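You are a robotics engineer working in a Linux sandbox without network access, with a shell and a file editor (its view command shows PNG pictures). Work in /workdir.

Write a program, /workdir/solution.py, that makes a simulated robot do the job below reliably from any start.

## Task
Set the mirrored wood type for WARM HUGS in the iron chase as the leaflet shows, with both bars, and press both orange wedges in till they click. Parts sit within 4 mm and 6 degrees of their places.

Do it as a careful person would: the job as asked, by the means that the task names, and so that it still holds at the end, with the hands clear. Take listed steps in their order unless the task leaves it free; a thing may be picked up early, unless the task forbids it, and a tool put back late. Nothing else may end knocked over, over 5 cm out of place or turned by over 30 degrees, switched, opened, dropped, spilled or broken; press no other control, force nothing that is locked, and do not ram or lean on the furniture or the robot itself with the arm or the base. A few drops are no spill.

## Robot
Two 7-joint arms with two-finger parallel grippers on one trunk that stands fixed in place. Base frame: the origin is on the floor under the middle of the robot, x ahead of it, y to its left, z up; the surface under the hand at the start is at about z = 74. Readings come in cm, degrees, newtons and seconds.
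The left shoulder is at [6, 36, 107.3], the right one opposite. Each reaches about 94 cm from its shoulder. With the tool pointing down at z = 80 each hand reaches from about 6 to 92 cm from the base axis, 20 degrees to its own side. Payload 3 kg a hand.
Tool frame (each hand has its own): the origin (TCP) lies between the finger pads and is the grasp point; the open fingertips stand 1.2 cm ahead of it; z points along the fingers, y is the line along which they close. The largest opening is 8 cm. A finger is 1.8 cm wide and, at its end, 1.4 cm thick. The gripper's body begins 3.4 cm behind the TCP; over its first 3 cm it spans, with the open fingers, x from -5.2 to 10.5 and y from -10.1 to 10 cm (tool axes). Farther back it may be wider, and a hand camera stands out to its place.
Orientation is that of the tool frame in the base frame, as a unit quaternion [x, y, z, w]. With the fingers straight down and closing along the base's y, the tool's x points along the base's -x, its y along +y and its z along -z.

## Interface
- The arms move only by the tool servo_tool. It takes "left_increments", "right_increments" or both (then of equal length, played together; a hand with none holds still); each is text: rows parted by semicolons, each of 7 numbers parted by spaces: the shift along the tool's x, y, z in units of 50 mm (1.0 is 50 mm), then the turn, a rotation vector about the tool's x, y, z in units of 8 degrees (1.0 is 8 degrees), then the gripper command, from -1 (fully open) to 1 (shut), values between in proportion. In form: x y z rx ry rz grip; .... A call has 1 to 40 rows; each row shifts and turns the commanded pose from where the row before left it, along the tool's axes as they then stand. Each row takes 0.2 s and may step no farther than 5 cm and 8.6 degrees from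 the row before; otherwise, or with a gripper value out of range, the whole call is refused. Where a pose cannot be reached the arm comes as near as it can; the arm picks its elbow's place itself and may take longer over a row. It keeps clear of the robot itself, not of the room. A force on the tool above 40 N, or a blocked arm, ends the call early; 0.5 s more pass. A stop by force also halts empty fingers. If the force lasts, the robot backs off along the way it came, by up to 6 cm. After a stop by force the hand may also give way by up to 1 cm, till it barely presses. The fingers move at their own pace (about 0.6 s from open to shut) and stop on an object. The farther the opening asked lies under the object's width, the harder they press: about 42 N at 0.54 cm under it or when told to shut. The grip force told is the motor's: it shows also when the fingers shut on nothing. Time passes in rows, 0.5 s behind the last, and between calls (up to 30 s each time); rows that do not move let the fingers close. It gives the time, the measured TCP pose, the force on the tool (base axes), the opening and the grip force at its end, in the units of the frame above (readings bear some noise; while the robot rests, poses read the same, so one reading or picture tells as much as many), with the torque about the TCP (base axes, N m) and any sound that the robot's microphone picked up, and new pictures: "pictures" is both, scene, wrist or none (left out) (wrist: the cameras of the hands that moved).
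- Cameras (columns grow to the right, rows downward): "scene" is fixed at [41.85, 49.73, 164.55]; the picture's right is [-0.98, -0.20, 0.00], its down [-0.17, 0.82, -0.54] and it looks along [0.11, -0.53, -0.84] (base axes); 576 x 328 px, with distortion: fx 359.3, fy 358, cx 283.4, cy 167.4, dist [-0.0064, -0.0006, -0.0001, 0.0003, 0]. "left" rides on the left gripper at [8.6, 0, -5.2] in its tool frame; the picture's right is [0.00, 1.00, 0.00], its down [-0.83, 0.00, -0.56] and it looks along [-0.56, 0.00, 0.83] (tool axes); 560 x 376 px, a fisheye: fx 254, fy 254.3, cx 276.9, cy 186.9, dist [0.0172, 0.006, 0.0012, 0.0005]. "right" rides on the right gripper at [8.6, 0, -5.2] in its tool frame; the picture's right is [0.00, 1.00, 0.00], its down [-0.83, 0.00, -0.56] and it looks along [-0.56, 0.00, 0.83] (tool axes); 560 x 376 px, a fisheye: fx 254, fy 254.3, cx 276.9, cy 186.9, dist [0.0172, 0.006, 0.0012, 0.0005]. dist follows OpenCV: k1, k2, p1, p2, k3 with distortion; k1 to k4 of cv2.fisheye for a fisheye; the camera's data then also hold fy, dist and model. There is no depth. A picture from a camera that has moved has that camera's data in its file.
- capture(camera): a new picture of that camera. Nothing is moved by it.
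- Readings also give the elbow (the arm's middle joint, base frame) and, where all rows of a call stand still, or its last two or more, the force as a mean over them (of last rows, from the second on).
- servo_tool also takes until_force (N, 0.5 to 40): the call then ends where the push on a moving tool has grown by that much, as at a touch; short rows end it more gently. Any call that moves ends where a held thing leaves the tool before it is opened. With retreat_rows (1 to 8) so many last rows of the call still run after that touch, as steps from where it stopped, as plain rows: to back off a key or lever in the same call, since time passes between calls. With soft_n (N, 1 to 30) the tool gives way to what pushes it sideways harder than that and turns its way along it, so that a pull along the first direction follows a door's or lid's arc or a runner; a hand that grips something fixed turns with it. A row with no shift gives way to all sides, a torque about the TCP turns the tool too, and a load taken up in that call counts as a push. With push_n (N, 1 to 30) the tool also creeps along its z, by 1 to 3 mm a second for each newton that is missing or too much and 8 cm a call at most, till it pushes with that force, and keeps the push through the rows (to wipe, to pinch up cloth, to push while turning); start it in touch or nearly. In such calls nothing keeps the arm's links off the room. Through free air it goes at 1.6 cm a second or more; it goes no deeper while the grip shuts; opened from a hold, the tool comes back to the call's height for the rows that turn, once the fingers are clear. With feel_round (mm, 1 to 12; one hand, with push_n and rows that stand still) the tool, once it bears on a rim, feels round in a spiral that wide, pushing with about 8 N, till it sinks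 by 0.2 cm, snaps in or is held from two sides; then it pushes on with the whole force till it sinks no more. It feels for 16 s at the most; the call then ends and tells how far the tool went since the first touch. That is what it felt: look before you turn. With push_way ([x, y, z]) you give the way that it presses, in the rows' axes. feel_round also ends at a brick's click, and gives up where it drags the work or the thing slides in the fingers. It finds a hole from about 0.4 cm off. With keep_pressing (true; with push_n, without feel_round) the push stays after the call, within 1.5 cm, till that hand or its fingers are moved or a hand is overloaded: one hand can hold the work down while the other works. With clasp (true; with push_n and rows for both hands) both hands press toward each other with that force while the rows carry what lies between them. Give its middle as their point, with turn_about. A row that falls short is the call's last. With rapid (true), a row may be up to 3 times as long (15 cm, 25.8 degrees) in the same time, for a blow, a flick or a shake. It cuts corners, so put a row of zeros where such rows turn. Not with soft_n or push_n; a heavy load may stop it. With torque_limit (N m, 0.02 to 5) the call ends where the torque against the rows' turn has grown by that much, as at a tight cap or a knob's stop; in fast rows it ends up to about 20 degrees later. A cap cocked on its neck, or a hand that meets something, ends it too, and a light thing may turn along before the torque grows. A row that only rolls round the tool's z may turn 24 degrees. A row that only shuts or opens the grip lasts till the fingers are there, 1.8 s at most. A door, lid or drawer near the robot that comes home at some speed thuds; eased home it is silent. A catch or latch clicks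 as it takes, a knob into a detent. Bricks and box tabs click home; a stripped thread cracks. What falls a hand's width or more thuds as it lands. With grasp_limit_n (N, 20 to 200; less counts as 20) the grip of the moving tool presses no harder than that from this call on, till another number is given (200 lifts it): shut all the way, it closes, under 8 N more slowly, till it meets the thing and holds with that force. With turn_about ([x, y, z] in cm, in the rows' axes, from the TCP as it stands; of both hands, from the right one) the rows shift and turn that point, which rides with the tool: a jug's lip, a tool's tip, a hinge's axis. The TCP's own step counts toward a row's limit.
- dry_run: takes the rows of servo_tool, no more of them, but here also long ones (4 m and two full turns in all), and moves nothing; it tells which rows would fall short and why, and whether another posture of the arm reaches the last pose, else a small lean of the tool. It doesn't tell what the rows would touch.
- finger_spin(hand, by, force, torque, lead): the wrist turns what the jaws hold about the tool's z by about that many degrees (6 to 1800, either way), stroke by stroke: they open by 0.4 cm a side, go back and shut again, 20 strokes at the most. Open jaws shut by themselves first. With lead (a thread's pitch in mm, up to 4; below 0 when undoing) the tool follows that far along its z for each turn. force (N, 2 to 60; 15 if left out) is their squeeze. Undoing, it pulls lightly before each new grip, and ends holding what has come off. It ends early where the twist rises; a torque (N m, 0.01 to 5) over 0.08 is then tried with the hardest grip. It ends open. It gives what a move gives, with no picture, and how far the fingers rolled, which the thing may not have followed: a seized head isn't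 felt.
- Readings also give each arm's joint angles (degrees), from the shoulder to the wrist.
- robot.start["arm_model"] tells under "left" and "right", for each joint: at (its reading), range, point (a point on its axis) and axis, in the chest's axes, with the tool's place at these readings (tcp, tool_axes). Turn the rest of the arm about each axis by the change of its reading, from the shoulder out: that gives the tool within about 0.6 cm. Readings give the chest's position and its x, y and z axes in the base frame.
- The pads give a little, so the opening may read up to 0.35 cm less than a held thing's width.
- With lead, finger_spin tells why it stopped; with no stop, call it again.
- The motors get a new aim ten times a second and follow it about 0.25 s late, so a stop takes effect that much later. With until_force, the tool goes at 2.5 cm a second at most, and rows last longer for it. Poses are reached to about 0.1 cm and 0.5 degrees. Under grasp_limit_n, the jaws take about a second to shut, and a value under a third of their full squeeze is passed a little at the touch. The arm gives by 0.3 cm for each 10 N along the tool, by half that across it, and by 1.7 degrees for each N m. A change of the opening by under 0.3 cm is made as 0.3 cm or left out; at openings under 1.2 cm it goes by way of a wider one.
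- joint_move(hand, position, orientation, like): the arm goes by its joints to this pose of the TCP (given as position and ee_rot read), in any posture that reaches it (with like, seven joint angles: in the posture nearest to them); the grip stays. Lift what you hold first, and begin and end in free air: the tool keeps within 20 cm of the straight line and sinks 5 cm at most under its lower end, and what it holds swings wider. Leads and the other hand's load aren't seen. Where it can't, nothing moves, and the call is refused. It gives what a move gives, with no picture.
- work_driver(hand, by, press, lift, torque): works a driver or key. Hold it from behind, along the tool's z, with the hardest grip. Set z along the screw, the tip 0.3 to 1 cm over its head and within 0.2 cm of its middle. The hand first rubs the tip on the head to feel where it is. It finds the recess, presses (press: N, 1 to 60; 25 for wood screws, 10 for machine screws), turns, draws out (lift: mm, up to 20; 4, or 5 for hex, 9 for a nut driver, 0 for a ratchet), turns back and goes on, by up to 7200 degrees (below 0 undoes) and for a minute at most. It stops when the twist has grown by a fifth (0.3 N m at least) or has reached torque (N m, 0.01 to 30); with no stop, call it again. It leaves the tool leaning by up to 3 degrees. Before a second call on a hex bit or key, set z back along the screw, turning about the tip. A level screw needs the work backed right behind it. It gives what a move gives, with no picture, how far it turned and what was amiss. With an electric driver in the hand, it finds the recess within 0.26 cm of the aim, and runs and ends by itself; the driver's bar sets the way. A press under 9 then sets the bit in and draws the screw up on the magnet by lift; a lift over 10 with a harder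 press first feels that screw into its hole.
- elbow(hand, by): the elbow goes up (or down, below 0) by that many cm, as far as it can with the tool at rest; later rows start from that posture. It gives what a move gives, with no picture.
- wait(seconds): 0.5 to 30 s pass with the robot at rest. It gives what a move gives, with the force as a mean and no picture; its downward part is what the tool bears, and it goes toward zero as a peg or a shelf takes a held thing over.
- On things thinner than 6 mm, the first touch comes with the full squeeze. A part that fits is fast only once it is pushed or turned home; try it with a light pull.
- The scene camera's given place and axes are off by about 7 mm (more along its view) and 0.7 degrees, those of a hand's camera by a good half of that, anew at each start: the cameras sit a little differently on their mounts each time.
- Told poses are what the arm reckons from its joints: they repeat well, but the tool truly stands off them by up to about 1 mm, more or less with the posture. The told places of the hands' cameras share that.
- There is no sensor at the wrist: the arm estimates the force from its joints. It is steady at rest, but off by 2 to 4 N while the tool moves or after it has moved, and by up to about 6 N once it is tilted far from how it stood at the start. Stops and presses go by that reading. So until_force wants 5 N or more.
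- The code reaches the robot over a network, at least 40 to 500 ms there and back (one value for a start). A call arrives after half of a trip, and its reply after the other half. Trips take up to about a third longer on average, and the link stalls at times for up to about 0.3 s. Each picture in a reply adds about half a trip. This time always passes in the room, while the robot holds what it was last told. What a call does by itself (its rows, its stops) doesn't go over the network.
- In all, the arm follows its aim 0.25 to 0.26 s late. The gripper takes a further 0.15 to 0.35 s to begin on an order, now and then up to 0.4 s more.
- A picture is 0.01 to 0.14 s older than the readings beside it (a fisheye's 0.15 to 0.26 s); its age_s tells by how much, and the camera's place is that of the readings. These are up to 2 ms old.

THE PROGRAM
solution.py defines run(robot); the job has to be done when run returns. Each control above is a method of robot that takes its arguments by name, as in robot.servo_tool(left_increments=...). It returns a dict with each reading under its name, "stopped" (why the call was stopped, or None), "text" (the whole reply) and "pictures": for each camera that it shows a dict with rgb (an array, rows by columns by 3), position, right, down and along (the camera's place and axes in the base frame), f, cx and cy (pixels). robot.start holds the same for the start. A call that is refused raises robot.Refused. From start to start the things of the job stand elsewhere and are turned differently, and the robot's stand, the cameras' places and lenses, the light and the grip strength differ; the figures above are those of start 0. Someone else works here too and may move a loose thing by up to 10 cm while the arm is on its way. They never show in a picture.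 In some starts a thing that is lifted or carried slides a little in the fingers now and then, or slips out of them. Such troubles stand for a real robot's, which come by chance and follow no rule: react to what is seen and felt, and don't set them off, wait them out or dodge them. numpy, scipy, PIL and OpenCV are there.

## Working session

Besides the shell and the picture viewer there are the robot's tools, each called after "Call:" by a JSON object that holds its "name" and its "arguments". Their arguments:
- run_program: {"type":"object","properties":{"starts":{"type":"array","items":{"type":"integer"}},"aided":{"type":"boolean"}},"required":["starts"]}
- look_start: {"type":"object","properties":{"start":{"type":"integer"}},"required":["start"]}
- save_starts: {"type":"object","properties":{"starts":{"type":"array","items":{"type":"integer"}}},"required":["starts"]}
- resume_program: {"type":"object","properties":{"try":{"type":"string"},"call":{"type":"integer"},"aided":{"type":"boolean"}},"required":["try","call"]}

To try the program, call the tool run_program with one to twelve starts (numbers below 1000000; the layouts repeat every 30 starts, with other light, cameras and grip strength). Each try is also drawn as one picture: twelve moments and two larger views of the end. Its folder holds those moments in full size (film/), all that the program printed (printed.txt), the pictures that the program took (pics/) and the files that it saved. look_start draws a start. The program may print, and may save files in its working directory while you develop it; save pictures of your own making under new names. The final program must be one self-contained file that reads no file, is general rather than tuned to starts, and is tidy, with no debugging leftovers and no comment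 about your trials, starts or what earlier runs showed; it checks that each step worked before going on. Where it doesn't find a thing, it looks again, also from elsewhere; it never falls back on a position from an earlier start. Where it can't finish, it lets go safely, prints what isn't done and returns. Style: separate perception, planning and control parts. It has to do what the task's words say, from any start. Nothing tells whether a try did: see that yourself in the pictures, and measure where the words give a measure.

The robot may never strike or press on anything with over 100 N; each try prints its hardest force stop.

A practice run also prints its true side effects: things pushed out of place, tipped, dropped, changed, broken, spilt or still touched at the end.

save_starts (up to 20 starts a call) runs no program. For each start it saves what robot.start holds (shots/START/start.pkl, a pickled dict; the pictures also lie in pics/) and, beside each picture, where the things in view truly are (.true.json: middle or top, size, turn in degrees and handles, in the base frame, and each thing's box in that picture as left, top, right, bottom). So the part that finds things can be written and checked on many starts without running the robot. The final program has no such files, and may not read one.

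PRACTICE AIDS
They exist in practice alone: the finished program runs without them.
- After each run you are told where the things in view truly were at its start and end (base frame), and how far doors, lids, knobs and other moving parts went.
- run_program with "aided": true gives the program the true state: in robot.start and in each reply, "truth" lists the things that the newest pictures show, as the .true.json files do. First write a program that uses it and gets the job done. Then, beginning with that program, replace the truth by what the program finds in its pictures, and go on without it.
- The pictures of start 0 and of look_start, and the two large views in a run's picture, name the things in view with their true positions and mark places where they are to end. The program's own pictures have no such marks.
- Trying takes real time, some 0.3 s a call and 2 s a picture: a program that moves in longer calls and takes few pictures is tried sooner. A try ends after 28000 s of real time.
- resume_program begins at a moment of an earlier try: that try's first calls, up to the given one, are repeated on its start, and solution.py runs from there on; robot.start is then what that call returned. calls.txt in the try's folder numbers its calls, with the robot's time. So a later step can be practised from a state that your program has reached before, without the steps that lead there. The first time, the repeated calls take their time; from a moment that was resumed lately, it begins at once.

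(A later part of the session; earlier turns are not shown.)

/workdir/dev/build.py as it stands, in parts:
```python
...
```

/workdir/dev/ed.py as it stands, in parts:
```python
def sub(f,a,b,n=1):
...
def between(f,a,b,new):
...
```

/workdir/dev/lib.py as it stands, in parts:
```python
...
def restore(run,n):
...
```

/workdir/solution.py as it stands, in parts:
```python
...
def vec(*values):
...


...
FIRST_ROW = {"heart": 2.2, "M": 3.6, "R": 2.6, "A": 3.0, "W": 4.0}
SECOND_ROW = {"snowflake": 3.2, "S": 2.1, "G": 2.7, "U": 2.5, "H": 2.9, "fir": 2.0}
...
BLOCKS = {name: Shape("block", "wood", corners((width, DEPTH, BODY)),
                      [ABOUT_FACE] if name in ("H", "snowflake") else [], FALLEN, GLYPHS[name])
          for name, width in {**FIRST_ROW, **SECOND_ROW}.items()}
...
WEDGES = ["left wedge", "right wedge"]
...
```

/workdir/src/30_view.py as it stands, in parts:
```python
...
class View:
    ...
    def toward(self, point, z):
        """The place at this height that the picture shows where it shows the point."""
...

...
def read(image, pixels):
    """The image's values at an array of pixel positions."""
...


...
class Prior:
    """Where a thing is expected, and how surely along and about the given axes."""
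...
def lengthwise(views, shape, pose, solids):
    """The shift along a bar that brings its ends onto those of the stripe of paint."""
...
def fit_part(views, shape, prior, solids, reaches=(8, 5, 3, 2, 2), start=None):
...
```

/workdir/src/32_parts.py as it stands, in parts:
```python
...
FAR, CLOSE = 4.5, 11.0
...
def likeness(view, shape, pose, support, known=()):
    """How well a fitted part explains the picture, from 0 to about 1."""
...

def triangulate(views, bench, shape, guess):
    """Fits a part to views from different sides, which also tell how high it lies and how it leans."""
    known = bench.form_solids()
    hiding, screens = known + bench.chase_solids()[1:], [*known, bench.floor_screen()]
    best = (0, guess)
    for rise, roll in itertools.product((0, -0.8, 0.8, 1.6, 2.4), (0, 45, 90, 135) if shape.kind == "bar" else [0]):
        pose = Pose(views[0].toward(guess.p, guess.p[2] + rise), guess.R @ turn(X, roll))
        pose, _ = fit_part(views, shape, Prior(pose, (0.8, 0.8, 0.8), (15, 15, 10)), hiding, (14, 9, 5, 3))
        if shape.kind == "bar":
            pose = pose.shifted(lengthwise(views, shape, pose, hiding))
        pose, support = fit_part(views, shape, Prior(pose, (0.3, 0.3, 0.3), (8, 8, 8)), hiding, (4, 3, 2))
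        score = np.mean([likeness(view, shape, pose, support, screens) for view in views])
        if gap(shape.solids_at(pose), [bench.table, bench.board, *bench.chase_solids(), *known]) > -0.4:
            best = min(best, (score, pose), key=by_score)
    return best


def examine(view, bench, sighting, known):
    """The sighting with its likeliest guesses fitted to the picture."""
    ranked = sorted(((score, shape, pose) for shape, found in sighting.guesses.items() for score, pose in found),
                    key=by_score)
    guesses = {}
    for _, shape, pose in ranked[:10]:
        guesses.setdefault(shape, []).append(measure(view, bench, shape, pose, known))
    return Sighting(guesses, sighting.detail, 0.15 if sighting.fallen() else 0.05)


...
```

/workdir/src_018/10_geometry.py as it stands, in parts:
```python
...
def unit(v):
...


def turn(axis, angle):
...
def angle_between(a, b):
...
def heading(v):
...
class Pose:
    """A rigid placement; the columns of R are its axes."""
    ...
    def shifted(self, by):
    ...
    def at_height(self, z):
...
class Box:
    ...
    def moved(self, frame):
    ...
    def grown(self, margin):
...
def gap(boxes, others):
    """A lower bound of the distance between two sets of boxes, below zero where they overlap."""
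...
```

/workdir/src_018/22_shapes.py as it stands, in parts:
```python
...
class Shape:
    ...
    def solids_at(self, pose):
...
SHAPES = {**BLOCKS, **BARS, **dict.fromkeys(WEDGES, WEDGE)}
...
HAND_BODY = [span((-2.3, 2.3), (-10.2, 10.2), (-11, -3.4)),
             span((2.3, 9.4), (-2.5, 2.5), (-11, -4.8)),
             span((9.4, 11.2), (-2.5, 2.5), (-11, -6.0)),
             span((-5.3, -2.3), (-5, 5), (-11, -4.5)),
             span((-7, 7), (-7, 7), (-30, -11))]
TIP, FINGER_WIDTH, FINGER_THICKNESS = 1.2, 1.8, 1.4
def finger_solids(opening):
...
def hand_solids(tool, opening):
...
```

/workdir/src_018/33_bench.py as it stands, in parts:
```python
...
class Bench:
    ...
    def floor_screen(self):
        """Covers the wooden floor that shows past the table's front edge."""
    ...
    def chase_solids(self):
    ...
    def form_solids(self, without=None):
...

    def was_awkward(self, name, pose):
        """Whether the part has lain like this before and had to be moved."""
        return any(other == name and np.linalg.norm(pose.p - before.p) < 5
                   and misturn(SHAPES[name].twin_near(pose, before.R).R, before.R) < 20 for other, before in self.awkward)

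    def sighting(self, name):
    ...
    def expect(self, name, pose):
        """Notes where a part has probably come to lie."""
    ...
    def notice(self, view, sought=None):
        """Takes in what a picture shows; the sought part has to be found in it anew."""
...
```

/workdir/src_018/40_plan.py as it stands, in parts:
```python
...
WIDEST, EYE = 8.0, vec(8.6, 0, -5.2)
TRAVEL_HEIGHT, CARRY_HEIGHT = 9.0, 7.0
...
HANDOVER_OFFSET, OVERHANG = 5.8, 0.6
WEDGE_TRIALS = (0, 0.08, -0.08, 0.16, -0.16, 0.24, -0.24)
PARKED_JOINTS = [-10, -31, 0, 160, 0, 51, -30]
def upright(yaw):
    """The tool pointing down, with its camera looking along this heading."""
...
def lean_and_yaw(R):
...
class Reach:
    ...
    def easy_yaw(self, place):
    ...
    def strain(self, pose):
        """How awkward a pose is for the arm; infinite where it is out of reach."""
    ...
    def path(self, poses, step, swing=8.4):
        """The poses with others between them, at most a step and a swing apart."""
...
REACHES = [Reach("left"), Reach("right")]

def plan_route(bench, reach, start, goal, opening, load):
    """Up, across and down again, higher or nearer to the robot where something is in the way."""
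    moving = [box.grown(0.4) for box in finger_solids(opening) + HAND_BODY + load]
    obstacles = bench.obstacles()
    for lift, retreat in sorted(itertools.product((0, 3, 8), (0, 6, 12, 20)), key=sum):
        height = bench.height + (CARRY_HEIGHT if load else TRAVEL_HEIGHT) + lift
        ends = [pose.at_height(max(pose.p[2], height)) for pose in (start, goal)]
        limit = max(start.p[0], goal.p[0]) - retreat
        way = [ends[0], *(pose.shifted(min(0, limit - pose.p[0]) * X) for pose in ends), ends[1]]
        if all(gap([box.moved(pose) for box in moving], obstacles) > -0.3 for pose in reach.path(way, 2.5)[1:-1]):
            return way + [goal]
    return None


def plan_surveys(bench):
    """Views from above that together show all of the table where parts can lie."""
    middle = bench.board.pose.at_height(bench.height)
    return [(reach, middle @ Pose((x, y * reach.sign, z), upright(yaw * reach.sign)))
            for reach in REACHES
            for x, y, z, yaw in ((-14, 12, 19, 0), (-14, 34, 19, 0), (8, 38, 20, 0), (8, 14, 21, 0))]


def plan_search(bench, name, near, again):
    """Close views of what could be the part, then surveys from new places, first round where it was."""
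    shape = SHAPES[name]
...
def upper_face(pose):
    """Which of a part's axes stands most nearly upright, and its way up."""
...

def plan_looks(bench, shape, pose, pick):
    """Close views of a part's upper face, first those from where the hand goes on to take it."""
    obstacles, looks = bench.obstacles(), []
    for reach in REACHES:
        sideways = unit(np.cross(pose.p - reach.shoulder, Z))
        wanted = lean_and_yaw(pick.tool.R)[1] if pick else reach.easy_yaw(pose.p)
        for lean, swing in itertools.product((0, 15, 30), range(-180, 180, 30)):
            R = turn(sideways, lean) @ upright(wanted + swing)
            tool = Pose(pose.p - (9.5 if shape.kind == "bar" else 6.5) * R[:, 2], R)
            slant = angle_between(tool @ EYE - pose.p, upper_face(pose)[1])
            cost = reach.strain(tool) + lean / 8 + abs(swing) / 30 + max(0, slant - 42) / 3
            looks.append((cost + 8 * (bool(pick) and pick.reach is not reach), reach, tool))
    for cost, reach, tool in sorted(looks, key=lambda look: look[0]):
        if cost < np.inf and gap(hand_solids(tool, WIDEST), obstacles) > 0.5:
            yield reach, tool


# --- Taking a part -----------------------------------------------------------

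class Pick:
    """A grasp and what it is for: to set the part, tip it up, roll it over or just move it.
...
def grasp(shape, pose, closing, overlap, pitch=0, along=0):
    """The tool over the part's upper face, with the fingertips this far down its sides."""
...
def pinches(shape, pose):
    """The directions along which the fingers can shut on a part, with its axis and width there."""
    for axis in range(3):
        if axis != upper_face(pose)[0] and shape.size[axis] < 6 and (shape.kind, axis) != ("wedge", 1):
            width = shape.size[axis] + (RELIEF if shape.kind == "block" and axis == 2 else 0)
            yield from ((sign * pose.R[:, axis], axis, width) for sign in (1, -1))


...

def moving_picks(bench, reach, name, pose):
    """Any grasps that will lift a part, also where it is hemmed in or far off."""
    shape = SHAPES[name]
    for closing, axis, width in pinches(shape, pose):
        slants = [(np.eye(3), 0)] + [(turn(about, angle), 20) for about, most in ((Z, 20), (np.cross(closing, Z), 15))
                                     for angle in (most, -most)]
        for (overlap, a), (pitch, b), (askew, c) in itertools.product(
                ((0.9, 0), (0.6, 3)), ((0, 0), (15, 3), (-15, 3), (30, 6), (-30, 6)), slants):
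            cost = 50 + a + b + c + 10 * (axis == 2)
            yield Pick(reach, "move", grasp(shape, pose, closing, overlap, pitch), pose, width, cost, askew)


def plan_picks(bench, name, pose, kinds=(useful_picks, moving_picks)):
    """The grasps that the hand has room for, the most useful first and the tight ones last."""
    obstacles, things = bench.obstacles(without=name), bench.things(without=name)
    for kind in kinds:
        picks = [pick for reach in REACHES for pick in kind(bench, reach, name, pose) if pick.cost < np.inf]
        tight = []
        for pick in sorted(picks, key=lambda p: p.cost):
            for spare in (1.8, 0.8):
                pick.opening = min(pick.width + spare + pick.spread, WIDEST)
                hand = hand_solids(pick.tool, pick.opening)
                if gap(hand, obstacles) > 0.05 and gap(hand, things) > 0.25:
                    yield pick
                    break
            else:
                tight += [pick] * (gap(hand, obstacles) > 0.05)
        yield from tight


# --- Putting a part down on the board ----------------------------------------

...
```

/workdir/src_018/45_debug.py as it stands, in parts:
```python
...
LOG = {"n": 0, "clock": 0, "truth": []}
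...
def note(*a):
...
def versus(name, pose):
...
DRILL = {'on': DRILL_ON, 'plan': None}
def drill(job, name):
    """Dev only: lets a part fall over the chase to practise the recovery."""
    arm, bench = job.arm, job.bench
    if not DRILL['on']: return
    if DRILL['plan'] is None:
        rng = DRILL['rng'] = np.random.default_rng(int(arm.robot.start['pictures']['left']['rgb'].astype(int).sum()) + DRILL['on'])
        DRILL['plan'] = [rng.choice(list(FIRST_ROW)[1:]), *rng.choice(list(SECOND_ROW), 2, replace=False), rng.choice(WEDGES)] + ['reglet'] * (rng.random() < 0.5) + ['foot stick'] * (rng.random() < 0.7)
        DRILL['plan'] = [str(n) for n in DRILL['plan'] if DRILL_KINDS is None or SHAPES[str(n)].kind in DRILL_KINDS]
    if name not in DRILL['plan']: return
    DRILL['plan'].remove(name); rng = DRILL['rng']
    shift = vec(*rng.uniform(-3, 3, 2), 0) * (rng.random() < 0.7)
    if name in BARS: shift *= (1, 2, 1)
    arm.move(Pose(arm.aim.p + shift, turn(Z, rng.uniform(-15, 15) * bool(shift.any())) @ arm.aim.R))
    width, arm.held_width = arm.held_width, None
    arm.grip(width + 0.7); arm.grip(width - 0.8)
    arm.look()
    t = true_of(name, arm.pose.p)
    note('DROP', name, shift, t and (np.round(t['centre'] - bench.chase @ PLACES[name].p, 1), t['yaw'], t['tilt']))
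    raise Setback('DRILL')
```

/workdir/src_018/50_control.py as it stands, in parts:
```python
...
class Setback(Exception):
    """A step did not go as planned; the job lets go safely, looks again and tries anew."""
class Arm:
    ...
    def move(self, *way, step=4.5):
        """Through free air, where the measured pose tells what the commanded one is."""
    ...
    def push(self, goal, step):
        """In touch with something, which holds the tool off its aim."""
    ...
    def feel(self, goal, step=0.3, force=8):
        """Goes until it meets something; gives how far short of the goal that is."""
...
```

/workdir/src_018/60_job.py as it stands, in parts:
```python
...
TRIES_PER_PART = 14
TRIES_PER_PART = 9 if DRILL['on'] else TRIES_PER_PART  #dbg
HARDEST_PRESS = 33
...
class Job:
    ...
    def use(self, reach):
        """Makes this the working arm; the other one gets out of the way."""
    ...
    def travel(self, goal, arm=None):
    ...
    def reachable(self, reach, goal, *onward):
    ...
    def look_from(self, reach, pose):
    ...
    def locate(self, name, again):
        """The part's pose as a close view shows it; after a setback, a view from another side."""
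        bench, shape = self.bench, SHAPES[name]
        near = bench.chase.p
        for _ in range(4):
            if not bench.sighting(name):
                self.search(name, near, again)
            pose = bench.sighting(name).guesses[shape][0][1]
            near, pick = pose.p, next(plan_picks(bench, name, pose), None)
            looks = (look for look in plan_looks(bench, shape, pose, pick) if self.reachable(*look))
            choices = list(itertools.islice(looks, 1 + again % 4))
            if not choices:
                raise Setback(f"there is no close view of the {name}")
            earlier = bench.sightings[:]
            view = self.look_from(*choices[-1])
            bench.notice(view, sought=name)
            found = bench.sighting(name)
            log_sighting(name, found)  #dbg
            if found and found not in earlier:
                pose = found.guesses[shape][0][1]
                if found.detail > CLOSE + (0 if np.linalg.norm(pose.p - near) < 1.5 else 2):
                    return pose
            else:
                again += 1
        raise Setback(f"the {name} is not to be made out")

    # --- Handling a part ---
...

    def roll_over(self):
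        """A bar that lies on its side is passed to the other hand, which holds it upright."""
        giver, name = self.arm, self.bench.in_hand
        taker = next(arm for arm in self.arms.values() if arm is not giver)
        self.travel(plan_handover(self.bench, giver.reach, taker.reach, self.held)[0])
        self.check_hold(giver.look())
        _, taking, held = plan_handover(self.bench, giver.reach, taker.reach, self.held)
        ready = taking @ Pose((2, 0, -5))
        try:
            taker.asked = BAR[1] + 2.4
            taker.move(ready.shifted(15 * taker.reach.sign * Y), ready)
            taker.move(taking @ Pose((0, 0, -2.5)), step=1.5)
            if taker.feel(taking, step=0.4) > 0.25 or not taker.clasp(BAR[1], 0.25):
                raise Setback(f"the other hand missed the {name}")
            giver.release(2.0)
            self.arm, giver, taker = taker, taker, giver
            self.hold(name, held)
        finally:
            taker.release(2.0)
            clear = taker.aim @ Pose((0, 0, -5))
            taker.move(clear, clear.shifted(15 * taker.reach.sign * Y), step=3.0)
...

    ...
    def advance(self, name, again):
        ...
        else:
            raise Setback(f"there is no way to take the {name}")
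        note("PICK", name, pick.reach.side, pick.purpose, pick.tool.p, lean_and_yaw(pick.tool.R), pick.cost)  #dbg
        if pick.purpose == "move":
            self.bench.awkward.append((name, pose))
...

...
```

```bash
cd /workdir && python - <<'E'
exec(open('dev/ed.py').read())
# --- perception
between('32_parts.py','def triangulate(','def examine(','''def triangulate(views, bench, shape, guesses):
    """Fits a part to views from different sides, which also tell how high it lies and how it leans."""
    known = bench.form_solids()
    hiding, screens = known + bench.chase_solids()[1:], [*known, bench.floor_screen()]

    def refined(pose, shift, tilt):
        pose, support = fit_part(views, shape, Prior(pose, shift, tilt), hiding, (4, 3, 2))
        sunk = gap(shape.solids_at(pose), [bench.table, bench.board, *bench.chase_solids(), *known]) < -0.4
        return np.mean([likeness(view, shape, pose, support, screens) for view in views]) - 0.5 * sunk, pose

    score, pose = refined(guesses[0], (0.3, 0.3, 0.02), (0.1, 0.1, 8))
    best = (score + 0.03, pose)
    if shape.kind == "bar":
        guesses = [guesses[0] @ Pose(R=turn(X, roll)) for roll in (0, 45, 90, 135)]
    for guess, rise in itertools.product(guesses[:4], (0, -0.8, 0.8, 1.6, 2.4)):
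        pose = Pose(views[0].toward(guess.p, guess.p[2] + rise), guess.R)
        pose, _ = fit_part(views, shape, Prior(pose, (0.8, 0.8, 0.8), (15, 15, 10)), hiding, (14, 9, 5, 3))
        if shape.kind == "bar":
            pose = pose.shifted(lengthwise(views, shape, pose, hiding))
        best = min(best, refined(pose, (0.3, 0.3, 0.3), (8, 8, 8)), key=by_score)
    return best


''')
sub('33_bench.py','''    def was_awkward(''','''    def may_lean(self, shape, score, pose):
        """Whether one view leaves doubt about how a part lies."""
        uneven = self.uneven(np.vstack([pose.p, pose @ shape.vertices]), 0.8)
        return score < 0.72 or uneven and (shape.kind != "block" or score < 0.88)

    def was_awkward(''')

# --- planning
between('40_plan.py','def plan_route(','def plan_surveys(','''def plan_route(bench, reach, start, goal, opening, load):
    """Up, across and down again, higher or nearer to the robot where something is in the way.

    If it can, it carries a part round the type that is set rather than over it.
    """
    moving = [box.grown(0.4) for box in finger_solids(opening) + HAND_BODY + load]
    obstacles, columns = bench.obstacles(), [box.grown((-0.3, -0.3, 30)) for box in bench.form_solids()]

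    def clear(boxes, others, poses):
        return not (boxes and others) or all(gap([box.moved(pose) for box in boxes], others) > -0.3 for pose in poses)

    detours = sorted(itertools.product((0, 3, 8), (0, 6, 12, 20)), key=sum)
    for avoided, (lift, retreat) in itertools.product((columns, []), detours):
        height = bench.height + (CARRY_HEIGHT if load else TRAVEL_HEIGHT) + lift
        ends = [pose.at_height(max(pose.p[2], height)) for pose in (start, goal)]
        limit = max(start.p[0], goal.p[0]) - retreat
        way = [ends[0], *(pose.shifted(min(0, limit - pose.p[0]) * X) for pose in ends), ends[1]]
        poses = reach.path(way, 2.5)[1:-1]
        if clear(load, avoided, poses) and clear(moving, obstacles, poses):
            return way + [goal]
    return None


''')
between('40_plan.py','def plan_looks(','# --- Taking a part','''def plan_looks(bench, shape, pose, pick, earlier=None):
    """Close views of a part's upper face, first those from where the hand goes on to take it.

    After an earlier view, they see it from another side.
    """
    obstacles, looks = bench.obstacles(), []
    for reach in REACHES:
        sideways = unit(np.cross(pose.p - reach.shoulder, Z))
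        wanted = lean_and_yaw(pick.tool.R)[1] if pick else reach.easy_yaw(pose.p)
        for lean, swing in itertools.product((0, 15, 30), range(-180, 180, 30)):
            R = turn(sideways, lean) @ upright(wanted + swing)
            tool = Pose(pose.p - (9.5 if shape.kind == "bar" else 6.5) * R[:, 2], R)
            slant = angle_between(tool @ EYE - pose.p, upper_face(pose)[1])
            cost = reach.strain(tool) + lean / 8 + abs(swing) / 30 + max(0, slant - 42) / 3
            if earlier:
                cost += max(0, 40 - angle_between(tool @ EYE - pose.p, earlier.pose.p - pose.p)) / 3
            looks.append((cost + 8 * (bool(pick) and pick.reach is not reach), reach, tool))
    for cost, reach, tool in sorted(looks, key=lambda look: look[0]):
        if cost < np.inf and gap(hand_solids(tool, WIDEST), obstacles) > 0.5:
            yield reach, tool


''')
sub('40_plan.py','''        if axis != upper_face(pose)[0] and shape.size[axis] < 6 and (shape.kind, axis) != ("wedge", 1):
''','''        tapering = shape.kind == "wedge" and axis == 1 and pose.R[2, 2] < 0.7
        if axis != upper_face(pose)[0] and shape.size[axis] < 6 and not tapering:
''')
between('40_plan.py','def moving_picks(','def plan_picks(','''def moving_picks(bench, reach, name, pose):
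    """Any grasps that will lift a part, also where it is hemmed in, leans or is far off."""
    shape = SHAPES[name]
    for closing, axis, width in pinches(shape, pose):
        sideways = unit(np.cross(closing, Z))
        slants = [(np.eye(3), 0), (turn(sideways, 15), 20), (turn(sideways, -15), 20)]
        slants += [(turn(sideways, angle_between(closing, Z) - 90), 22)] * int(abs(closing[2]) > 0.35)
        slants += [(turn(Z, 20), 20), (turn(Z, -20), 20)] * (shape.kind != "bar")
        offsets = GRASP_OFFSETS[shape.kind] if axis or shape.kind == "block" else [0]
        for (overlap, a), (pitch, b), (askew, c), along in itertools.product(
                ((0.9, 0), (0.6, 3)), ((0, 0), (15, 3), (-15, 3), (30, 6), (-30, 6)), slants, offsets):
            cost = 50 + a + b + c + 10 * (axis == 2) + abs(along) / 3
            yield Pick(reach, "move", grasp(shape, pose, closing, overlap, pitch, along), pose, width, cost, askew)


''')
sub('40_plan.py','''WEDGE_TRIALS =''','''GRASP_OFFSETS = {"block": [0], "wedge": [0, 1, -1], "bar": [0, 3, -3, 5.5, -5.5, 6.8, -6.8]}
WEDGE_TRIALS =''')
sub('40_plan.py','''        offsets = GRASP_OFFSETS[shape.kind] if axis or shape.kind == "block" else [0]
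''','''        offsets = GRASP_OFFSETS[shape.kind] if axis else [0]
''')
sub('40_plan.py','''# --- Putting a part down on the board''','''def plan_drags(bench, name, pose):
    """Where the shut fingers press on a part that they cannot get round, and the shift that frees it."""
    shape, (axis, up) = SHAPES[name], upper_face(pose)
    obstacles, open_space = bench.obstacles(without=name), bench.chase @ (-12 * X)
    wedged = min(gap(shape.solids_at(pose), obstacles), 0) - 0.2
    shifts = [pose.R[:, i] * length for i in range(3) if i != axis for length in (3, -3, 1.5, -1.5)]
    for shift in sorted(shifts, key=lambda shift: np.linalg.norm(pose.p + shift - open_space) - np.linalg.norm(shift)):
        if gap([box for k in (0.5, 1) for box in shape.solids_at(pose.shifted(k * shift))], obstacles) < wedged:
            continue
        tools = [(reach, Pose(pose.p + up * shape.size[axis] / 2 + TIP * Z + aside * unit(shift), upright(yaw)))
                 for aside in (0, 0.4) for reach in REACHES for yaw in heading(shift) + np.arange(0, 360, 90)]
        for reach, tool in sorted(tools, key=lambda way: round(way[0].strain(way[1]), 0)):
            hands = hand_solids(tool, 0) + hand_solids(tool.shifted(shift), 0)
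            if reach.strain(tool) < np.inf and gap(hands, obstacles) > 0.1:
                yield reach, tool, shift


# --- Putting a part down on the board''')

# --- job
sub('60_job.py','''                pose = found.guesses[shape][0][1]
                if found.detail > CLOSE + (0 if np.linalg.norm(pose.p - near) < 1.5 else 2):
                    return pose
            else:
                again += 1
        raise Setback(f"the {name} is not to be made out")
''','''                score, pose = found.guesses[shape][0]
                if found.detail > CLOSE + (0 if np.linalg.norm(pose.p - near) < 1.5 else 2):
                    return self.look_again(found, view, pick) if bench.may_lean(shape, score, pose) else pose
            else:
                again += 1
        raise Setback(f"the {name} is not to be made out")

    def look_again(self, sighting, view, pick):
        """The part's pose as this view and one from another side show it."""
        shape = SHAPES[sighting.name]
        guesses = [pose for _, pose in sighting.guesses[shape]]
        look = next((look for look in plan_looks(self.bench, shape, guesses[0], pick, view) if self.reachable(*look)), None)
        score, pose = triangulate([view] + ([self.look_from(*look)] if look else []), self.bench, shape, guesses)
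        note("TWO", sighting.name, score, pose.p, versus(sighting.name, pose))  #dbg
        sighting.shape, sighting.pose = shape, pose
        sighting.guesses[shape].insert(0, (sighting.guesses[shape][0][0], pose))
        return pose
''')
sub('60_job.py','''        else:
            raise Setback(f"there is no way to take the {name}")
''','''        else:
            return self.drag(name, pose)
''')
sub('60_job.py','''    def roll_over(self):''','''    def drag(self, name, pose):
        """Presses lightly on a part that cannot be taken and pulls it out."""
        drags = itertools.islice(plan_drags(self.bench, name, pose), 8)
        reach, tool, shift = next((drag for drag in drags if self.reachable(*drag[:2])), (None,) * 3)
        if reach is None:
            raise Setback(f"there is no way to take the {name}")
        note("DRAG", name, reach.side, tool.p, shift)  #dbg
        arm = self.use(reach)
        arm.asked = 0.0
        self.travel(tool.shifted(1.5 * Z))
        if not arm.feel(tool.shifted(-0.7 * Z), step=0.15, force=6):
            raise Setback(f"the fingers missed the {name}")
        arm.push(arm.aim.shifted(shift), step=0.2)
        self.bench.expect(name, pose.shifted(shift))
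        arm.move(arm.aim.shifted(4 * Z), step=1.0)

    def roll_over(self):''')
E
cat > dev/t_tri.py <<'E'
exec(open('/workdir/dev/lib.py').read())
cases=[('018_start51','foot stick',85,87),('018_start51','foot stick',90,91),('018_start53','reglet',49,51),('018_start50','right wedge',126,139),('018_start57','reglet',52,54),('018_start57','reglet',137,138),('018_start54','foot stick',75,76)]
for run,name,n,m in cases:
    shape=SHAPES[name]
    v,B=restore(run,n); B.notice(v,sought=name); s=B.sighting(name); LOG['truth']=v.truth; w,_=restore(run,m)
    t=time.time(); sc,p=triangulate([v,w],B,shape,[g for _,g in s.guesses[shape]]); s.pose=p
    print(run,name,n,m,'%.2f'%sc,versus(name,p),'%.1fs'%(time.time()-t))
    t=time.time()
    for k in itertools.islice(plan_picks(B,name,p),3): print('    ',k.reach.side,k.purpose,k.held.p,lean_and_yaw(k.tool.R),'%.1f %.1f'%(k.cost,k.opening),'%.1fs'%(time.time()-t))
    print('    picks %.1fs'%(time.time()-t)); t=time.time()
    for r,tool,sh in itertools.islice(plan_drags(B,name,p),2): print('     drag',r.side,tool.p,lean_and_yaw(tool.R)[1],sh,'%.1fs'%(time.time()-t))
E
python dev/t_tri.py
```

```text
018_start51 foot stick 85 87 0.79 vs truth [-0.   -0.05  0.02] yaw 0.3 tilt 129/50 2.0s
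     right move [-6.8 -0.   0.9] (array([-3.13, 24.54,  0.  ]), 80.04606749352244) 82.3 4.1 0.5s
     right move [-5.5  0.   0.9] (array([-7.61,  1.56,  0.  ]), 78.42435361119573) 83.8 4.7 0.6s
     right move [-6.8 -0.   0.9] (array([-7.61,  1.56,  0.  ]), 78.42435361119573) 84.3 4.7 0.6s
    picks 0.6s
     drag right [56.08 -5.95 78.39] 168.42435361118623 [-2.3   0.47  1.87] 0.0s
     drag right [56.08 -5.95 78.39] -11.575646388813794 [-2.3   0.47  1.87] 0.0s
018_start51 foot stick 90 91 0.85 vs truth [ 0.06 -0.08 -0.14] yaw -0.4 tilt 6/7 2.1s
     right move [-5.5   0.    1.15] (array([-6.17,  1.78,  0.  ]), 81.55796031463046) 51.8 3.0 0.1s
     right move [-6.8   0.    1.15] (array([-6.17,  1.78,  0.  ]), 81.55796031463046) 52.3 3.0 0.2s
     left move [5.5  0.   1.15] (array([-6.17,  1.78,  0.  ]), -98.44203968536955) 54.0 3.0 0.2s
    picks 0.2s
     drag right [55.79 -5.69 78.71] 81.60571344075562 [ 0.22  1.47 -0.17] 0.0s
     drag right [55.79 -5.69 78.71] 171.6057134407556 [ 0.22  1.47 -0.17] 0.0s
018_start53 reglet 49 51 0.70 vs truth [-0.04 -0.01  0.03] yaw 0.4 tilt 92/89 1.8s
     left move [5.5 0.  1.2] (array([ 4.59,  1.09, -0.  ]), -98.53667650900113) 64.8 2.5 1.6s
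     right move [-5.5  0.   1.2] (array([ 4.59,  1.09, -0.  ]), 81.46332349099889) 66.4 2.5 1.6s
    picks 1.6s
     drag left [59.98 13.14 78.03] -98.46936595725266 [-1.48  0.22  0.05] 0.0s
     drag left [59.98 13.14 78.03] -8.469365957252666 [-1.48  0.22  0.05] 0.0s
018_start50 right wedge 126 139 0.78 vs truth [ 0.09 -0.04  0.01] yaw -0.3 tilt 23/24 1.5s
     left move [-1.   0.   1.6] (array([ 22.79, -11.44,   0.  ]), -89.45735466236263) 73.3 4.0 0.8s
     right move [1.  0.  1.6] (array([ 22.79, -11.44,   0.  ]), 90.54264533763735) 74.2 4.0 1.0s
     left move [0.  0.  1.6] (array([ 0.23,  3.96, -0.  ]), -3.320603325970431) 75.0 6.2 1.0s
    picks 1.0s
     drag left [50.63  3.87 78.83] 176.67939667402706 [0.16 2.76 1.17] 0.0s
     drag left [50.63  3.87 78.83] -93.320603325973 [0.16 2.76 1.17] 0.0s
018_start57 reglet 52 54 0.68 vs truth [0.08 0.06 0.2 ] yaw -1.0 tilt 3/0 1.6s
     left set [0.  0.  1.4] (array([ 2.03,  1.88, -0.  ]), -91.0038746835205) 0.0 3.0 0.0s
     right set [-0.  -0.   1.4] (array([ 2.03,  1.88, -0.  ]), 88.99612531647952) 4.5 3.0 0.0s
     left move [0.   0.   1.15] (array([ 2.03,  1.88, -0.  ]), -91.0038746835205) 50.0 3.0 0.1s
    picks 0.1s
     drag left [68.71  3.73 80.45] 179.02937836948672 [-3.    0.05  0.1 ] 0.0s
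     drag left [68.71  3.73 80.45] -90.9706216305133 [-3.    0.05  0.1 ] 0.0s
018_start57 reglet 137 138 0.77 vs truth [ 0.19  0.06 -0.26] yaw -0.4 tilt 88/90 1.9s
    picks 0.8s
     drag left [75.27  3.57 76.74] 3.58682209723375 [-1.5  -0.09 -0.04] 0.0s
     drag left [74.87  3.54 76.73] 3.58682209723375 [-1.5  -0.09 -0.04] 0.0s
018_start54 foot stick 75 76 0.89 vs truth [-0.01 -0.12  0.03] yaw 0.2 tilt 178/0 2.1s
     left set [0.  0.  1.4] (array([-0.29,  1.62,  0.  ]), -89.79131993594969) 0.0 2.0 0.0s
     right set [ 0.  -0.   1.4] (array([-0.29,  1.62,  0.  ]), 90.20868006405031) 2.9 2.0 0.0s
     left move [0.   0.   1.15] (array([-0.29,  1.62,  0.  ]), -89.79131993594969) 50.0 2.0 0.1s
    picks 0.1s
     drag left [44.22  6.49 79.08] -179.79528584354819 [-3.   -0.01  0.08] 0.0s
     drag left [44.22  6.49 79.08] -89.79528584354819 [-3.   -0.01  0.08] 0.0s
```

```bash
cd /workdir && python - <<'E'
exec(open('dev/ed.py').read())
sub('40_plan.py','''    shifts = [pose.R[:, i] * length for i in range(3) if i != axis for length in (3, -3, 1.5, -1.5)]
''','''    shifts = [way * length for way in pose.R.T if abs(way[2]) < 0.2 for length in (3, -3, 1.5, -1.5)]
''')
between('45_debug.py',"        DRILL['plan'] = [rng.choice","    width, arm.held_width","""        DRILL['plan'] = [rng.choice(list(FIRST_ROW)[1:]), *rng.choice(list(SECOND_ROW), 2, replace=False), rng.choice(WEDGES)] + ['reglet', 'foot stick']
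        DRILL['plan'] = [str(n) for n in DRILL['plan'] if DRILL_KINDS is None or SHAPES[str(n)].kind in DRILL_KINDS]
        DRILL['plan'] += [n for n in DRILL['plan'] if DRILL_KINDS is not None] * 2
    if name not in DRILL['plan']: return
    DRILL['plan'].remove(name); rng = DRILL['rng']
    shift = vec(rng.uniform(-4, 0.3), rng.uniform(-2, 2), 0) * (rng.random() < 0.7)
    arm.move(Pose(arm.aim.p + shift, turn(Y, rng.uniform(-18, 18) * (name not in BLOCKS)) @ turn(Z, rng.uniform(-6, 6) * bool(shift.any())) @ arm.aim.R))
""")
sub('60_job.py',"TRIES_PER_PART = 9 if","TRIES_PER_PART = 18 if")
E
sed -i 's/if .PRESSED. in l: /if " DRAG " in l: out.append("DRAG")\n        if " TWO " in l: out.append("2")\n        &/' dev/sum.py; python dev/build.py drill=2 kinds=bar,wedge; grep -n "DRILL\['plan'\]" solution.py | cut -c1-200
```

```text
2268 lines
1696:    if DRILL['plan'] is None:
1698:        DRILL['plan'] = [rng.choice(list(FIRST_ROW)[1:]), *rng.choice(list(SECOND_ROW), 2, replace=False), rng.choice(WEDGES)] + ['reglet', 'foot stick']
1699:        DRILL['plan'] = [str(n) for n in DRILL['plan'] if ['bar', 'wedge'] == 0 or SHAPES[str(n)].kind in ['bar', 'wedge']]
1700:        DRILL['plan'] += [n for n in DRILL['plan'] if ['bar', 'wedge'] is not None] * 2
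1701:    if name not in DRILL['plan']: return
1702:    DRILL['plan'].remove(name); rng = DRILL['rng']
```

Call:
{"name": "run_program", "arguments": {"starts": [30,31,32,35,37,56], "aided": true}}

```text
start 30: the program ran to its end; ended at 1863 s after 1082 calls; force stops 0; side effects: none; picture: runs/019_start30/film.png
truly, at the start (base frame, cm): letter w block middle [66.3, -24.0, 75.8], turned -86.0 degrees; letter a block middle [60.9, 17.8, 75.8], turned 177.0 degrees; letter r block middle [40.1, -25.6, 75.8], turned -43.0 degrees; letter m block middle [43.2, 0.2, 75.8], turned 117.0 degrees; heart block middle [71.1, 19.5, 75.8], turned 174.0 degrees; brown reglet bar middle [39.2, 12.5, 75.4], turned 105.0 degrees; fir block middle [53.4, -29.4, 75.8], turned -111.0 degrees; letter h block middle [52.0, 11.1, 75.8], turned 145.0 degrees; letter u block middle [70.3, -13.7, 75.8], turned 5.0 degrees; letter g block middle [74.6, 28.6, 75.5], turned 21.0 degrees; letter s block middle [78.8, -29.4, 75.2], turned -173.0 degrees; snowflake block middle [48.7, -14.6, 75.8], turned 88.0 degrees; blue foot stick middle [65.4, -36.4, 75.4], turned 173.0 degrees; orange quoin wedge middle [45.6, 27.5, 75.3], turned -119.0 degrees; orange quoin wedge middle [40.8, -5.5, 75.3], turned -151.0 degrees; iron chase middle [60.3, -2.0, 75.4], turned -90.0 degrees
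truly, at the end (base frame, cm): letter w block middle [64.2, -7.6, 76.2], turned -90.0 degrees; letter a block middle [64.2, -4.0, 76.2], turned -90.0 degrees; letter r block middle [64.2, -1.2, 76.2], turned -90.0 degrees; letter m block middle [64.2, 1.9, 76.2], turned -90.0 degrees; heart block middle [64.2, 4.8, 76.2], turned -90.0 degrees; brown reglet bar middle [61.8, -1.9, 75.8], turned 90.0 degrees; fir block middle [59.4, -8.5, 76.2], turned -90.0 degrees; letter h block middle [59.4, -6.0, 76.2], turned 90.0 degrees; letter u block middle [59.4, -3.3, 76.2], turned -90.0 degrees; letter g block middle [59.4, -0.7, 76.2], turned -90.0 degrees; letter s block middle [59.4, 1.7, 76.2], turned -90.0 degrees; snowflake block middle [59.4, 4.3, 76.2], turned 90.0 degrees; blue foot stick middle [57.0, -1.8, 75.8], turned -90.0 degrees; orange quoin wedge middle [55.6, 2.3, 76.0], turned 91.0 degrees; orange quoin wedge middle [55.6, -6.1, 76.0], turned 91.0 degrees
reglet: DRILL
reglet: DRILL
reglet: DRILL
foot stick: DRILL
right wedge: DRILL
right wedge: the right wedge is not to be made out
right wedge: the right wedge is not to be made out
right wedge: the right wedge is not to be made out
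right wedge: DRILL
right wedge: DRILL
The form is set and locked.

start 31: the program ran to its end; ended at 1462 s after 804 calls; force stops 0; side effects: none; picture: runs/019_start31/film.png
truly, at the start (base frame, cm): letter w block middle [74.0, -19.3, 75.6], turned -96.0 degrees; letter a block middle [74.7, 41.8, 75.5], turned -128.0 degrees; letter r block middle [42.8, -3.2, 75.8], turned -155.0 degrees; letter m block middle [43.0, 10.0, 75.8], turned 28.0 degrees; heart block middle [71.8, 17.7, 75.8], turned -21.0 degrees; brown reglet bar middle [40.6, 33.2, 75.4], turned 69.0 degrees; fir block middle [69.8, -28.8, 75.6], turned 151.0 degrees; letter h block middle [50.0, 43.1, 75.8], turned 90.0 degrees; letter u block middle [66.3, -9.9, 75.8], turned 49.0 degrees; letter g block middle [70.7, 30.6, 75.8], turned -21.0 degrees; letter s block middle [68.7, -23.0, 75.8], turned -172.0 degrees; snowflake block middle [59.1, 43.2, 75.8], turned -118.0 degrees; blue foot stick middle [54.1, -26.6, 75.4], turned -129.0 degrees; orange quoin wedge middle [50.3, 7.3, 75.3], turned -55.0 degrees; orange quoin wedge middle [36.5, -9.2, 74.7], turned 104.0 degrees; iron chase middle [60.3, 8.0, 75.4], turned -90.0 degrees
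truly, at the end (base frame, cm): letter w block middle [64.1, 2.4, 76.2], turned -90.0 degrees; letter a block middle [64.1, 6.0, 76.2], turned -90.0 degrees; letter r block middle [64.1, 8.8, 76.2], turned -90.0 degrees; letter m block middle [64.1, 11.9, 76.2], turned -90.0 degrees; heart block middle [64.1, 14.8, 76.2], turned -90.0 degrees; brown reglet bar middle [61.7, 8.1, 75.8], turned 90.0 degrees; fir block middle [59.2, 1.4, 76.2], turned -91.0 degrees; letter h block middle [59.3, 3.9, 76.2], turned 90.0 degrees; letter u block middle [59.3, 6.6, 76.2], turned -90.0 degrees; letter g block middle [59.3, 9.2, 76.2], turned -90.0 degrees; letter s block middle [59.3, 11.6, 76.2], turned -90.0 degrees; snowflake block middle [59.3, 14.3, 76.2], turned -90.0 degrees; blue foot stick middle [52.2, 8.4, 75.2], turned -88.0 degrees; orange quoin wedge middle [49.1, 7.1, 75.3], turned -58.0 degrees; orange quoin wedge middle [36.5, -9.2, 74.7], turned 104.0 degrees
reglet: DRILL
reglet: DRILL
foot stick: DRILL
Stopped: the foot stick could not be set
Not done: the foot stick is not set; the left wedge is not set; the right wedge is not set; the wedges have not both clicked

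start 32: the program ran to its end; ended at 1464 s after 900 calls; force stops 0; side effects: none; picture: runs/019_start32/film.png
truly, at the start (base frame, cm): letter w block middle [76.3, -12.5, 75.8], turned -98.0 degrees; letter a block middle [75.6, 40.2, 75.8], turned -161.0 degrees; letter r block middle [55.4, -6.4, 75.8], turned 153.0 degrees; letter m block middle [56.7, 41.9, 75.8], turned 62.0 degrees; heart block middle [76.1, 25.6, 75.8], turned 102.0 degrees; brown reglet bar middle [57.2, 22.4, 75.4], turned 168.0 degrees; fir block middle [65.2, -26.8, 75.8], turned 7.0 degrees; letter h block middle [49.7, 33.0, 75.8], turned -151.0 degrees; letter u block middle [73.7, -4.8, 75.8], turned 127.0 degrees; letter g block middle [76.7, 12.9, 75.8], turned 15.0 degrees; letter s block middle [66.4, -19.5, 75.8], turned 109.0 degrees; snowflake block middle [43.9, 8.6, 75.8], turned -126.0 degrees; blue foot stick middle [40.9, -3.3, 74.6], turned 81.0 degrees; orange quoin wedge middle [44.4, 20.1, 75.3], turned -178.0 degrees; orange quoin wedge middle [50.5, 7.3, 75.3], turned 131.0 degrees; iron chase middle [65.3, 8.0, 75.4], turned -90.0 degrees
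truly, at the end (base frame, cm): letter w block middle [69.2, 2.4, 76.2], turned -90.0 degrees; letter a block middle [69.2, 5.9, 76.2], turned -90.0 degrees; letter r block middle [69.2, 8.7, 76.2], turned -90.0 degrees; letter m block middle [69.2, 11.8, 76.2], turned -90.0 degrees; heart block middle [69.2, 14.7, 76.2], turned -90.0 degrees; brown reglet bar middle [66.8, 8.0, 75.8], turned 90.0 degrees; fir block middle [64.4, 1.4, 76.2], turned -90.0 degrees; letter h block middle [64.4, 3.9, 76.2], turned -90.0 degrees; letter u block middle [64.4, 6.6, 76.2], turned -90.0 degrees; letter g block middle [64.4, 9.2, 76.2], turned -90.0 degrees; letter s block middle [64.4, 11.6, 76.2], turned -90.0 degrees; snowflake block middle [64.4, 14.2, 76.2], turned -90.0 degrees; blue foot stick middle [62.0, 8.1, 75.8], turned 90.0 degrees; orange quoin wedge middle [60.6, 12.2, 76.0], turned 90.0 degrees; orange quoin wedge middle [60.6, 3.8, 76.0], turned -90.0 degrees
reglet: DRILL
foot stick: DRILL
foot stick: DRILL
foot stick: the fingers missed the foot stick
foot stick: there is no way to take the foot stick
foot stick: there is no way to take the foot stick
foot stick: DRILL
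right wedge: DRILL
right wedge: DRILL
right wedge: DRILL
The form is set and locked.

start 35: the program ran to its end; ended at 1566 s after 1006 calls; force stops 0; side effects: none; picture: runs/019_start35/film.png
truly, at the start (base frame, cm): letter w block middle [88.8, -28.7, 75.2], turned 172.0 degrees; letter a block middle [77.9, 27.1, 75.8], turned -52.0 degrees; letter r block middle [55.8, -15.2, 75.8], turned -87.0 degrees; letter m block middle [63.0, 13.4, 75.8], turned -99.0 degrees; heart block middle [69.9, 17.9, 75.8], turned -54.0 degrees; brown reglet bar middle [45.9, 26.2, 75.4], turned 106.0 degrees; fir block middle [50.6, -26.6, 75.8], turned -16.0 degrees; letter h block middle [65.7, 29.0, 75.8], turned -32.0 degrees; letter u block middle [67.3, -26.0, 75.8], turned 17.0 degrees; letter g block middle [76.4, 19.3, 75.8], turned 88.0 degrees; letter s block middle [75.5, -5.1, 75.8], turned -119.0 degrees; snowflake block middle [58.5, 35.1, 75.6], turned 148.0 degrees; blue foot stick middle [47.6, 4.3, 75.4], turned 129.0 degrees; orange quoin wedge middle [56.1, 19.3, 75.3], turned -104.0 degrees; orange quoin wedge middle [57.0, -23.1, 75.3], turned 100.0 degrees; iron chase middle [65.3, -2.0, 75.4], turned -90.0 degrees
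truly, at the end (base frame, cm): letter w block middle [69.2, -7.6, 76.2], turned -90.0 degrees; letter a block middle [69.2, -4.1, 76.2], turned -90.0 degrees; letter r block middle [69.2, -1.3, 76.2], turned -90.0 degrees; letter m block middle [69.2, 1.8, 76.2], turned -90.0 degrees; heart block middle [69.1, 4.7, 76.2], turned -90.0 degrees; brown reglet bar middle [66.8, -1.9, 75.8], turned 90.0 degrees; fir block middle [64.4, -8.6, 76.2], turned -90.0 degrees; letter h block middle [64.4, -6.1, 76.2], turned -90.0 degrees; letter u block middle [64.4, -3.4, 76.2], turned -90.0 degrees; letter g block middle [64.4, -0.8, 76.2], turned -90.0 degrees; letter s block middle [64.4, 1.6, 76.2], turned -90.0 degrees; snowflake block middle [64.3, 4.2, 76.2], turned 90.0 degrees; blue foot stick middle [62.0, -1.9, 75.8], turned 90.0 degrees; orange quoin wedge middle [60.5, 2.2, 76.0], turned 90.0 degrees; orange quoin wedge middle [60.6, -6.2, 76.0], turned 89.0 degrees
reglet: DRILL
G: stopped in row 8 (left hand): the held thing left the tool; the commanded pose is now the measured one
foot stick: DRILL
foot stick: DRILL
foot stick: DRILL
right wedge: DRILL
right wedge: DRILL
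right wedge: DRILL
right wedge: the right wedge does not go in
The form is set and locked.

start 37: the program ran to its end; ended at 1786 s after 902 calls; force stops 0; side effects: none; picture: runs/019_start37/film.png
truly, at the start (base frame, cm): letter w block middle [69.8, -15.1, 75.8], turned -178.0 degrees; letter a block middle [61.5, 35.4, 75.8], turned 16.0 degrees; letter r block middle [57.0, -17.6, 75.8], turned -165.0 degrees; letter m block middle [62.9, 43.4, 75.8], turned 115.0 degrees; heart block middle [72.2, 36.4, 75.8], turned -115.0 degrees; brown reglet bar middle [41.4, 24.0, 75.4], turned -137.0 degrees; fir block middle [42.2, 8.5, 75.8], turned 134.0 degrees; letter h block middle [41.3, 15.1, 75.8], turned -84.0 degrees; letter u block middle [72.0, -22.1, 75.8], turned -177.0 degrees; letter g block middle [65.0, 24.3, 75.8], turned -102.0 degrees; letter s block middle [71.3, 7.1, 75.8], turned -100.0 degrees; snowflake block middle [53.0, 29.7, 75.8], turned 172.0 degrees; blue foot stick middle [43.6, -9.3, 75.4], turned 90.0 degrees; orange quoin wedge middle [47.1, 11.5, 75.3], turned 105.0 degrees; orange quoin wedge middle [46.9, -20.4, 75.3], turned -142.0 degrees; green project board middle [55.8, 8.0, 74.3], turned -90.0 degrees
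truly, at the end (base frame, cm): letter w block middle [64.2, 2.4, 76.2], turned -90.0 degrees; letter a block middle [64.2, 5.9, 76.2], turned -90.0 degrees; letter r block middle [64.2, 8.7, 76.2], turned -90.0 degrees; letter m block middle [64.2, 11.8, 76.2], turned -90.0 degrees; heart block middle [64.2, 14.7, 76.2], turned -90.0 degrees; brown reglet bar middle [61.8, 8.1, 75.8], turned -90.0 degrees; fir block middle [59.4, 1.3, 76.2], turned -90.0 degrees; letter h block middle [59.4, 3.8, 76.2], turned -90.0 degrees; letter u block middle [59.4, 6.5, 76.2], turned -90.0 degrees; letter g block middle [59.4, 9.2, 76.2], turned -90.0 degrees; letter s block middle [59.4, 11.6, 76.2], turned -90.0 degrees; snowflake block middle [59.4, 14.2, 76.2], turned 90.0 degrees; blue foot stick middle [56.9, 8.0, 75.8], turned 90.0 degrees; orange quoin wedge middle [55.5, 12.2, 76.0], turned 90.0 degrees; orange quoin wedge middle [55.6, 3.8, 76.0], turned -88.0 degrees
reglet: DRILL
reglet: DRILL
foot stick: DRILL
foot stick: DRILL
foot stick: DRILL
foot stick: stopped in row 1 (right hand): the held thing left the tool; the commanded pose is now the measured one
right wedge: DRILL
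right wedge: DRILL
right wedge: DRILL
The form is set and locked.

start 56: the program ran to its end; ended at 2433 s after 1394 calls; force stops 0; side effects: none; picture: runs/019_start56/film.png
truly, at the start (base frame, cm): letter w block middle [71.1, -10.5, 75.8], turned -63.0 degrees; letter a block middle [71.2, 31.9, 75.8], turned 86.0 degrees; letter r block middle [46.7, -36.0, 75.8], turned 87.0 degrees; letter m block middle [41.2, 26.8, 75.8], turned 108.0 degrees; heart block middle [66.3, 13.0, 75.8], turned -98.0 degrees; brown reglet bar middle [55.5, 24.2, 75.4], turned -31.0 degrees; fir block middle [56.5, -34.5, 75.8], turned 9.0 degrees; letter h block middle [40.8, 16.5, 75.8], turned -85.0 degrees; letter u block middle [65.4, -30.1, 75.8], turned 104.0 degrees; letter g block middle [84.1, 26.6, 75.2], turned -67.0 degrees; letter s block middle [70.1, -35.1, 75.8], turned -80.0 degrees; snowflake block middle [41.2, 5.3, 75.8], turned 105.0 degrees; blue foot stick middle [44.2, -10.8, 75.4], turned 6.0 degrees; orange quoin wedge middle [46.6, -5.0, 75.3], turned -71.0 degrees; orange quoin wedge middle [42.8, -17.4, 75.3], turned 147.0 degrees; iron chase middle [60.3, -2.0, 75.4], turned -90.0 degrees
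truly, at the end (base frame, cm): letter w block middle [64.2, -7.5, 76.2], turned -90.0 degrees; letter a block middle [64.2, -4.0, 76.2], turned -90.0 degrees; letter r block middle [64.2, -1.2, 76.2], turned -90.0 degrees; letter m block middle [64.2, 1.9, 76.2], turned -90.0 degrees; heart block middle [64.2, 4.8, 76.2], turned -90.0 degrees; brown reglet bar middle [61.8, -1.8, 75.8], turned -90.0 degrees; fir block middle [59.4, -8.5, 76.2], turned -90.0 degrees; letter h block middle [59.4, -6.1, 76.2], turned -90.0 degrees; letter u block middle [59.4, -3.4, 76.2], turned -90.0 degrees; letter g block middle [59.4, -0.8, 76.2], turned -90.0 degrees; letter s block middle [59.4, 1.6, 76.2], turned -90.0 degrees; snowflake block middle [59.4, 4.3, 76.2], turned 90.0 degrees; blue foot stick middle [57.0, -1.9, 75.8], turned 90.0 degrees; orange quoin wedge middle [55.5, 2.3, 76.1], turned 91.0 degrees; orange quoin wedge middle [55.5, -5.9, 76.8], turned -179.0 degrees
reglet: DRILL
foot stick: DRILL
right wedge: DRILL
right wedge: the right wedge is not to be made out
right wedge: the fingers missed the right wedge
right wedge: the fingers missed the right wedge
right wedge: the fingers missed the right wedge
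right wedge: the fingers missed the right wedge
right wedge: the fingers missed the right wedge
right wedge: the right wedge is not to be seen
right wedge: the right wedge is not to be seen
right wedge: the right wedge is not to be seen
right wedge: the right wedge is not to be made out
right wedge: the fingers missed the right wedge
right wedge: the fingers missed the right wedge
right wedge: the fingers missed the right wedge
right wedge: there is no way to take the right wedge
right wedge: the fingers missed the right wedge
Stopped: the right wedge could not be set
Not done: the right wedge is not set; the wedges have not both clicked
```

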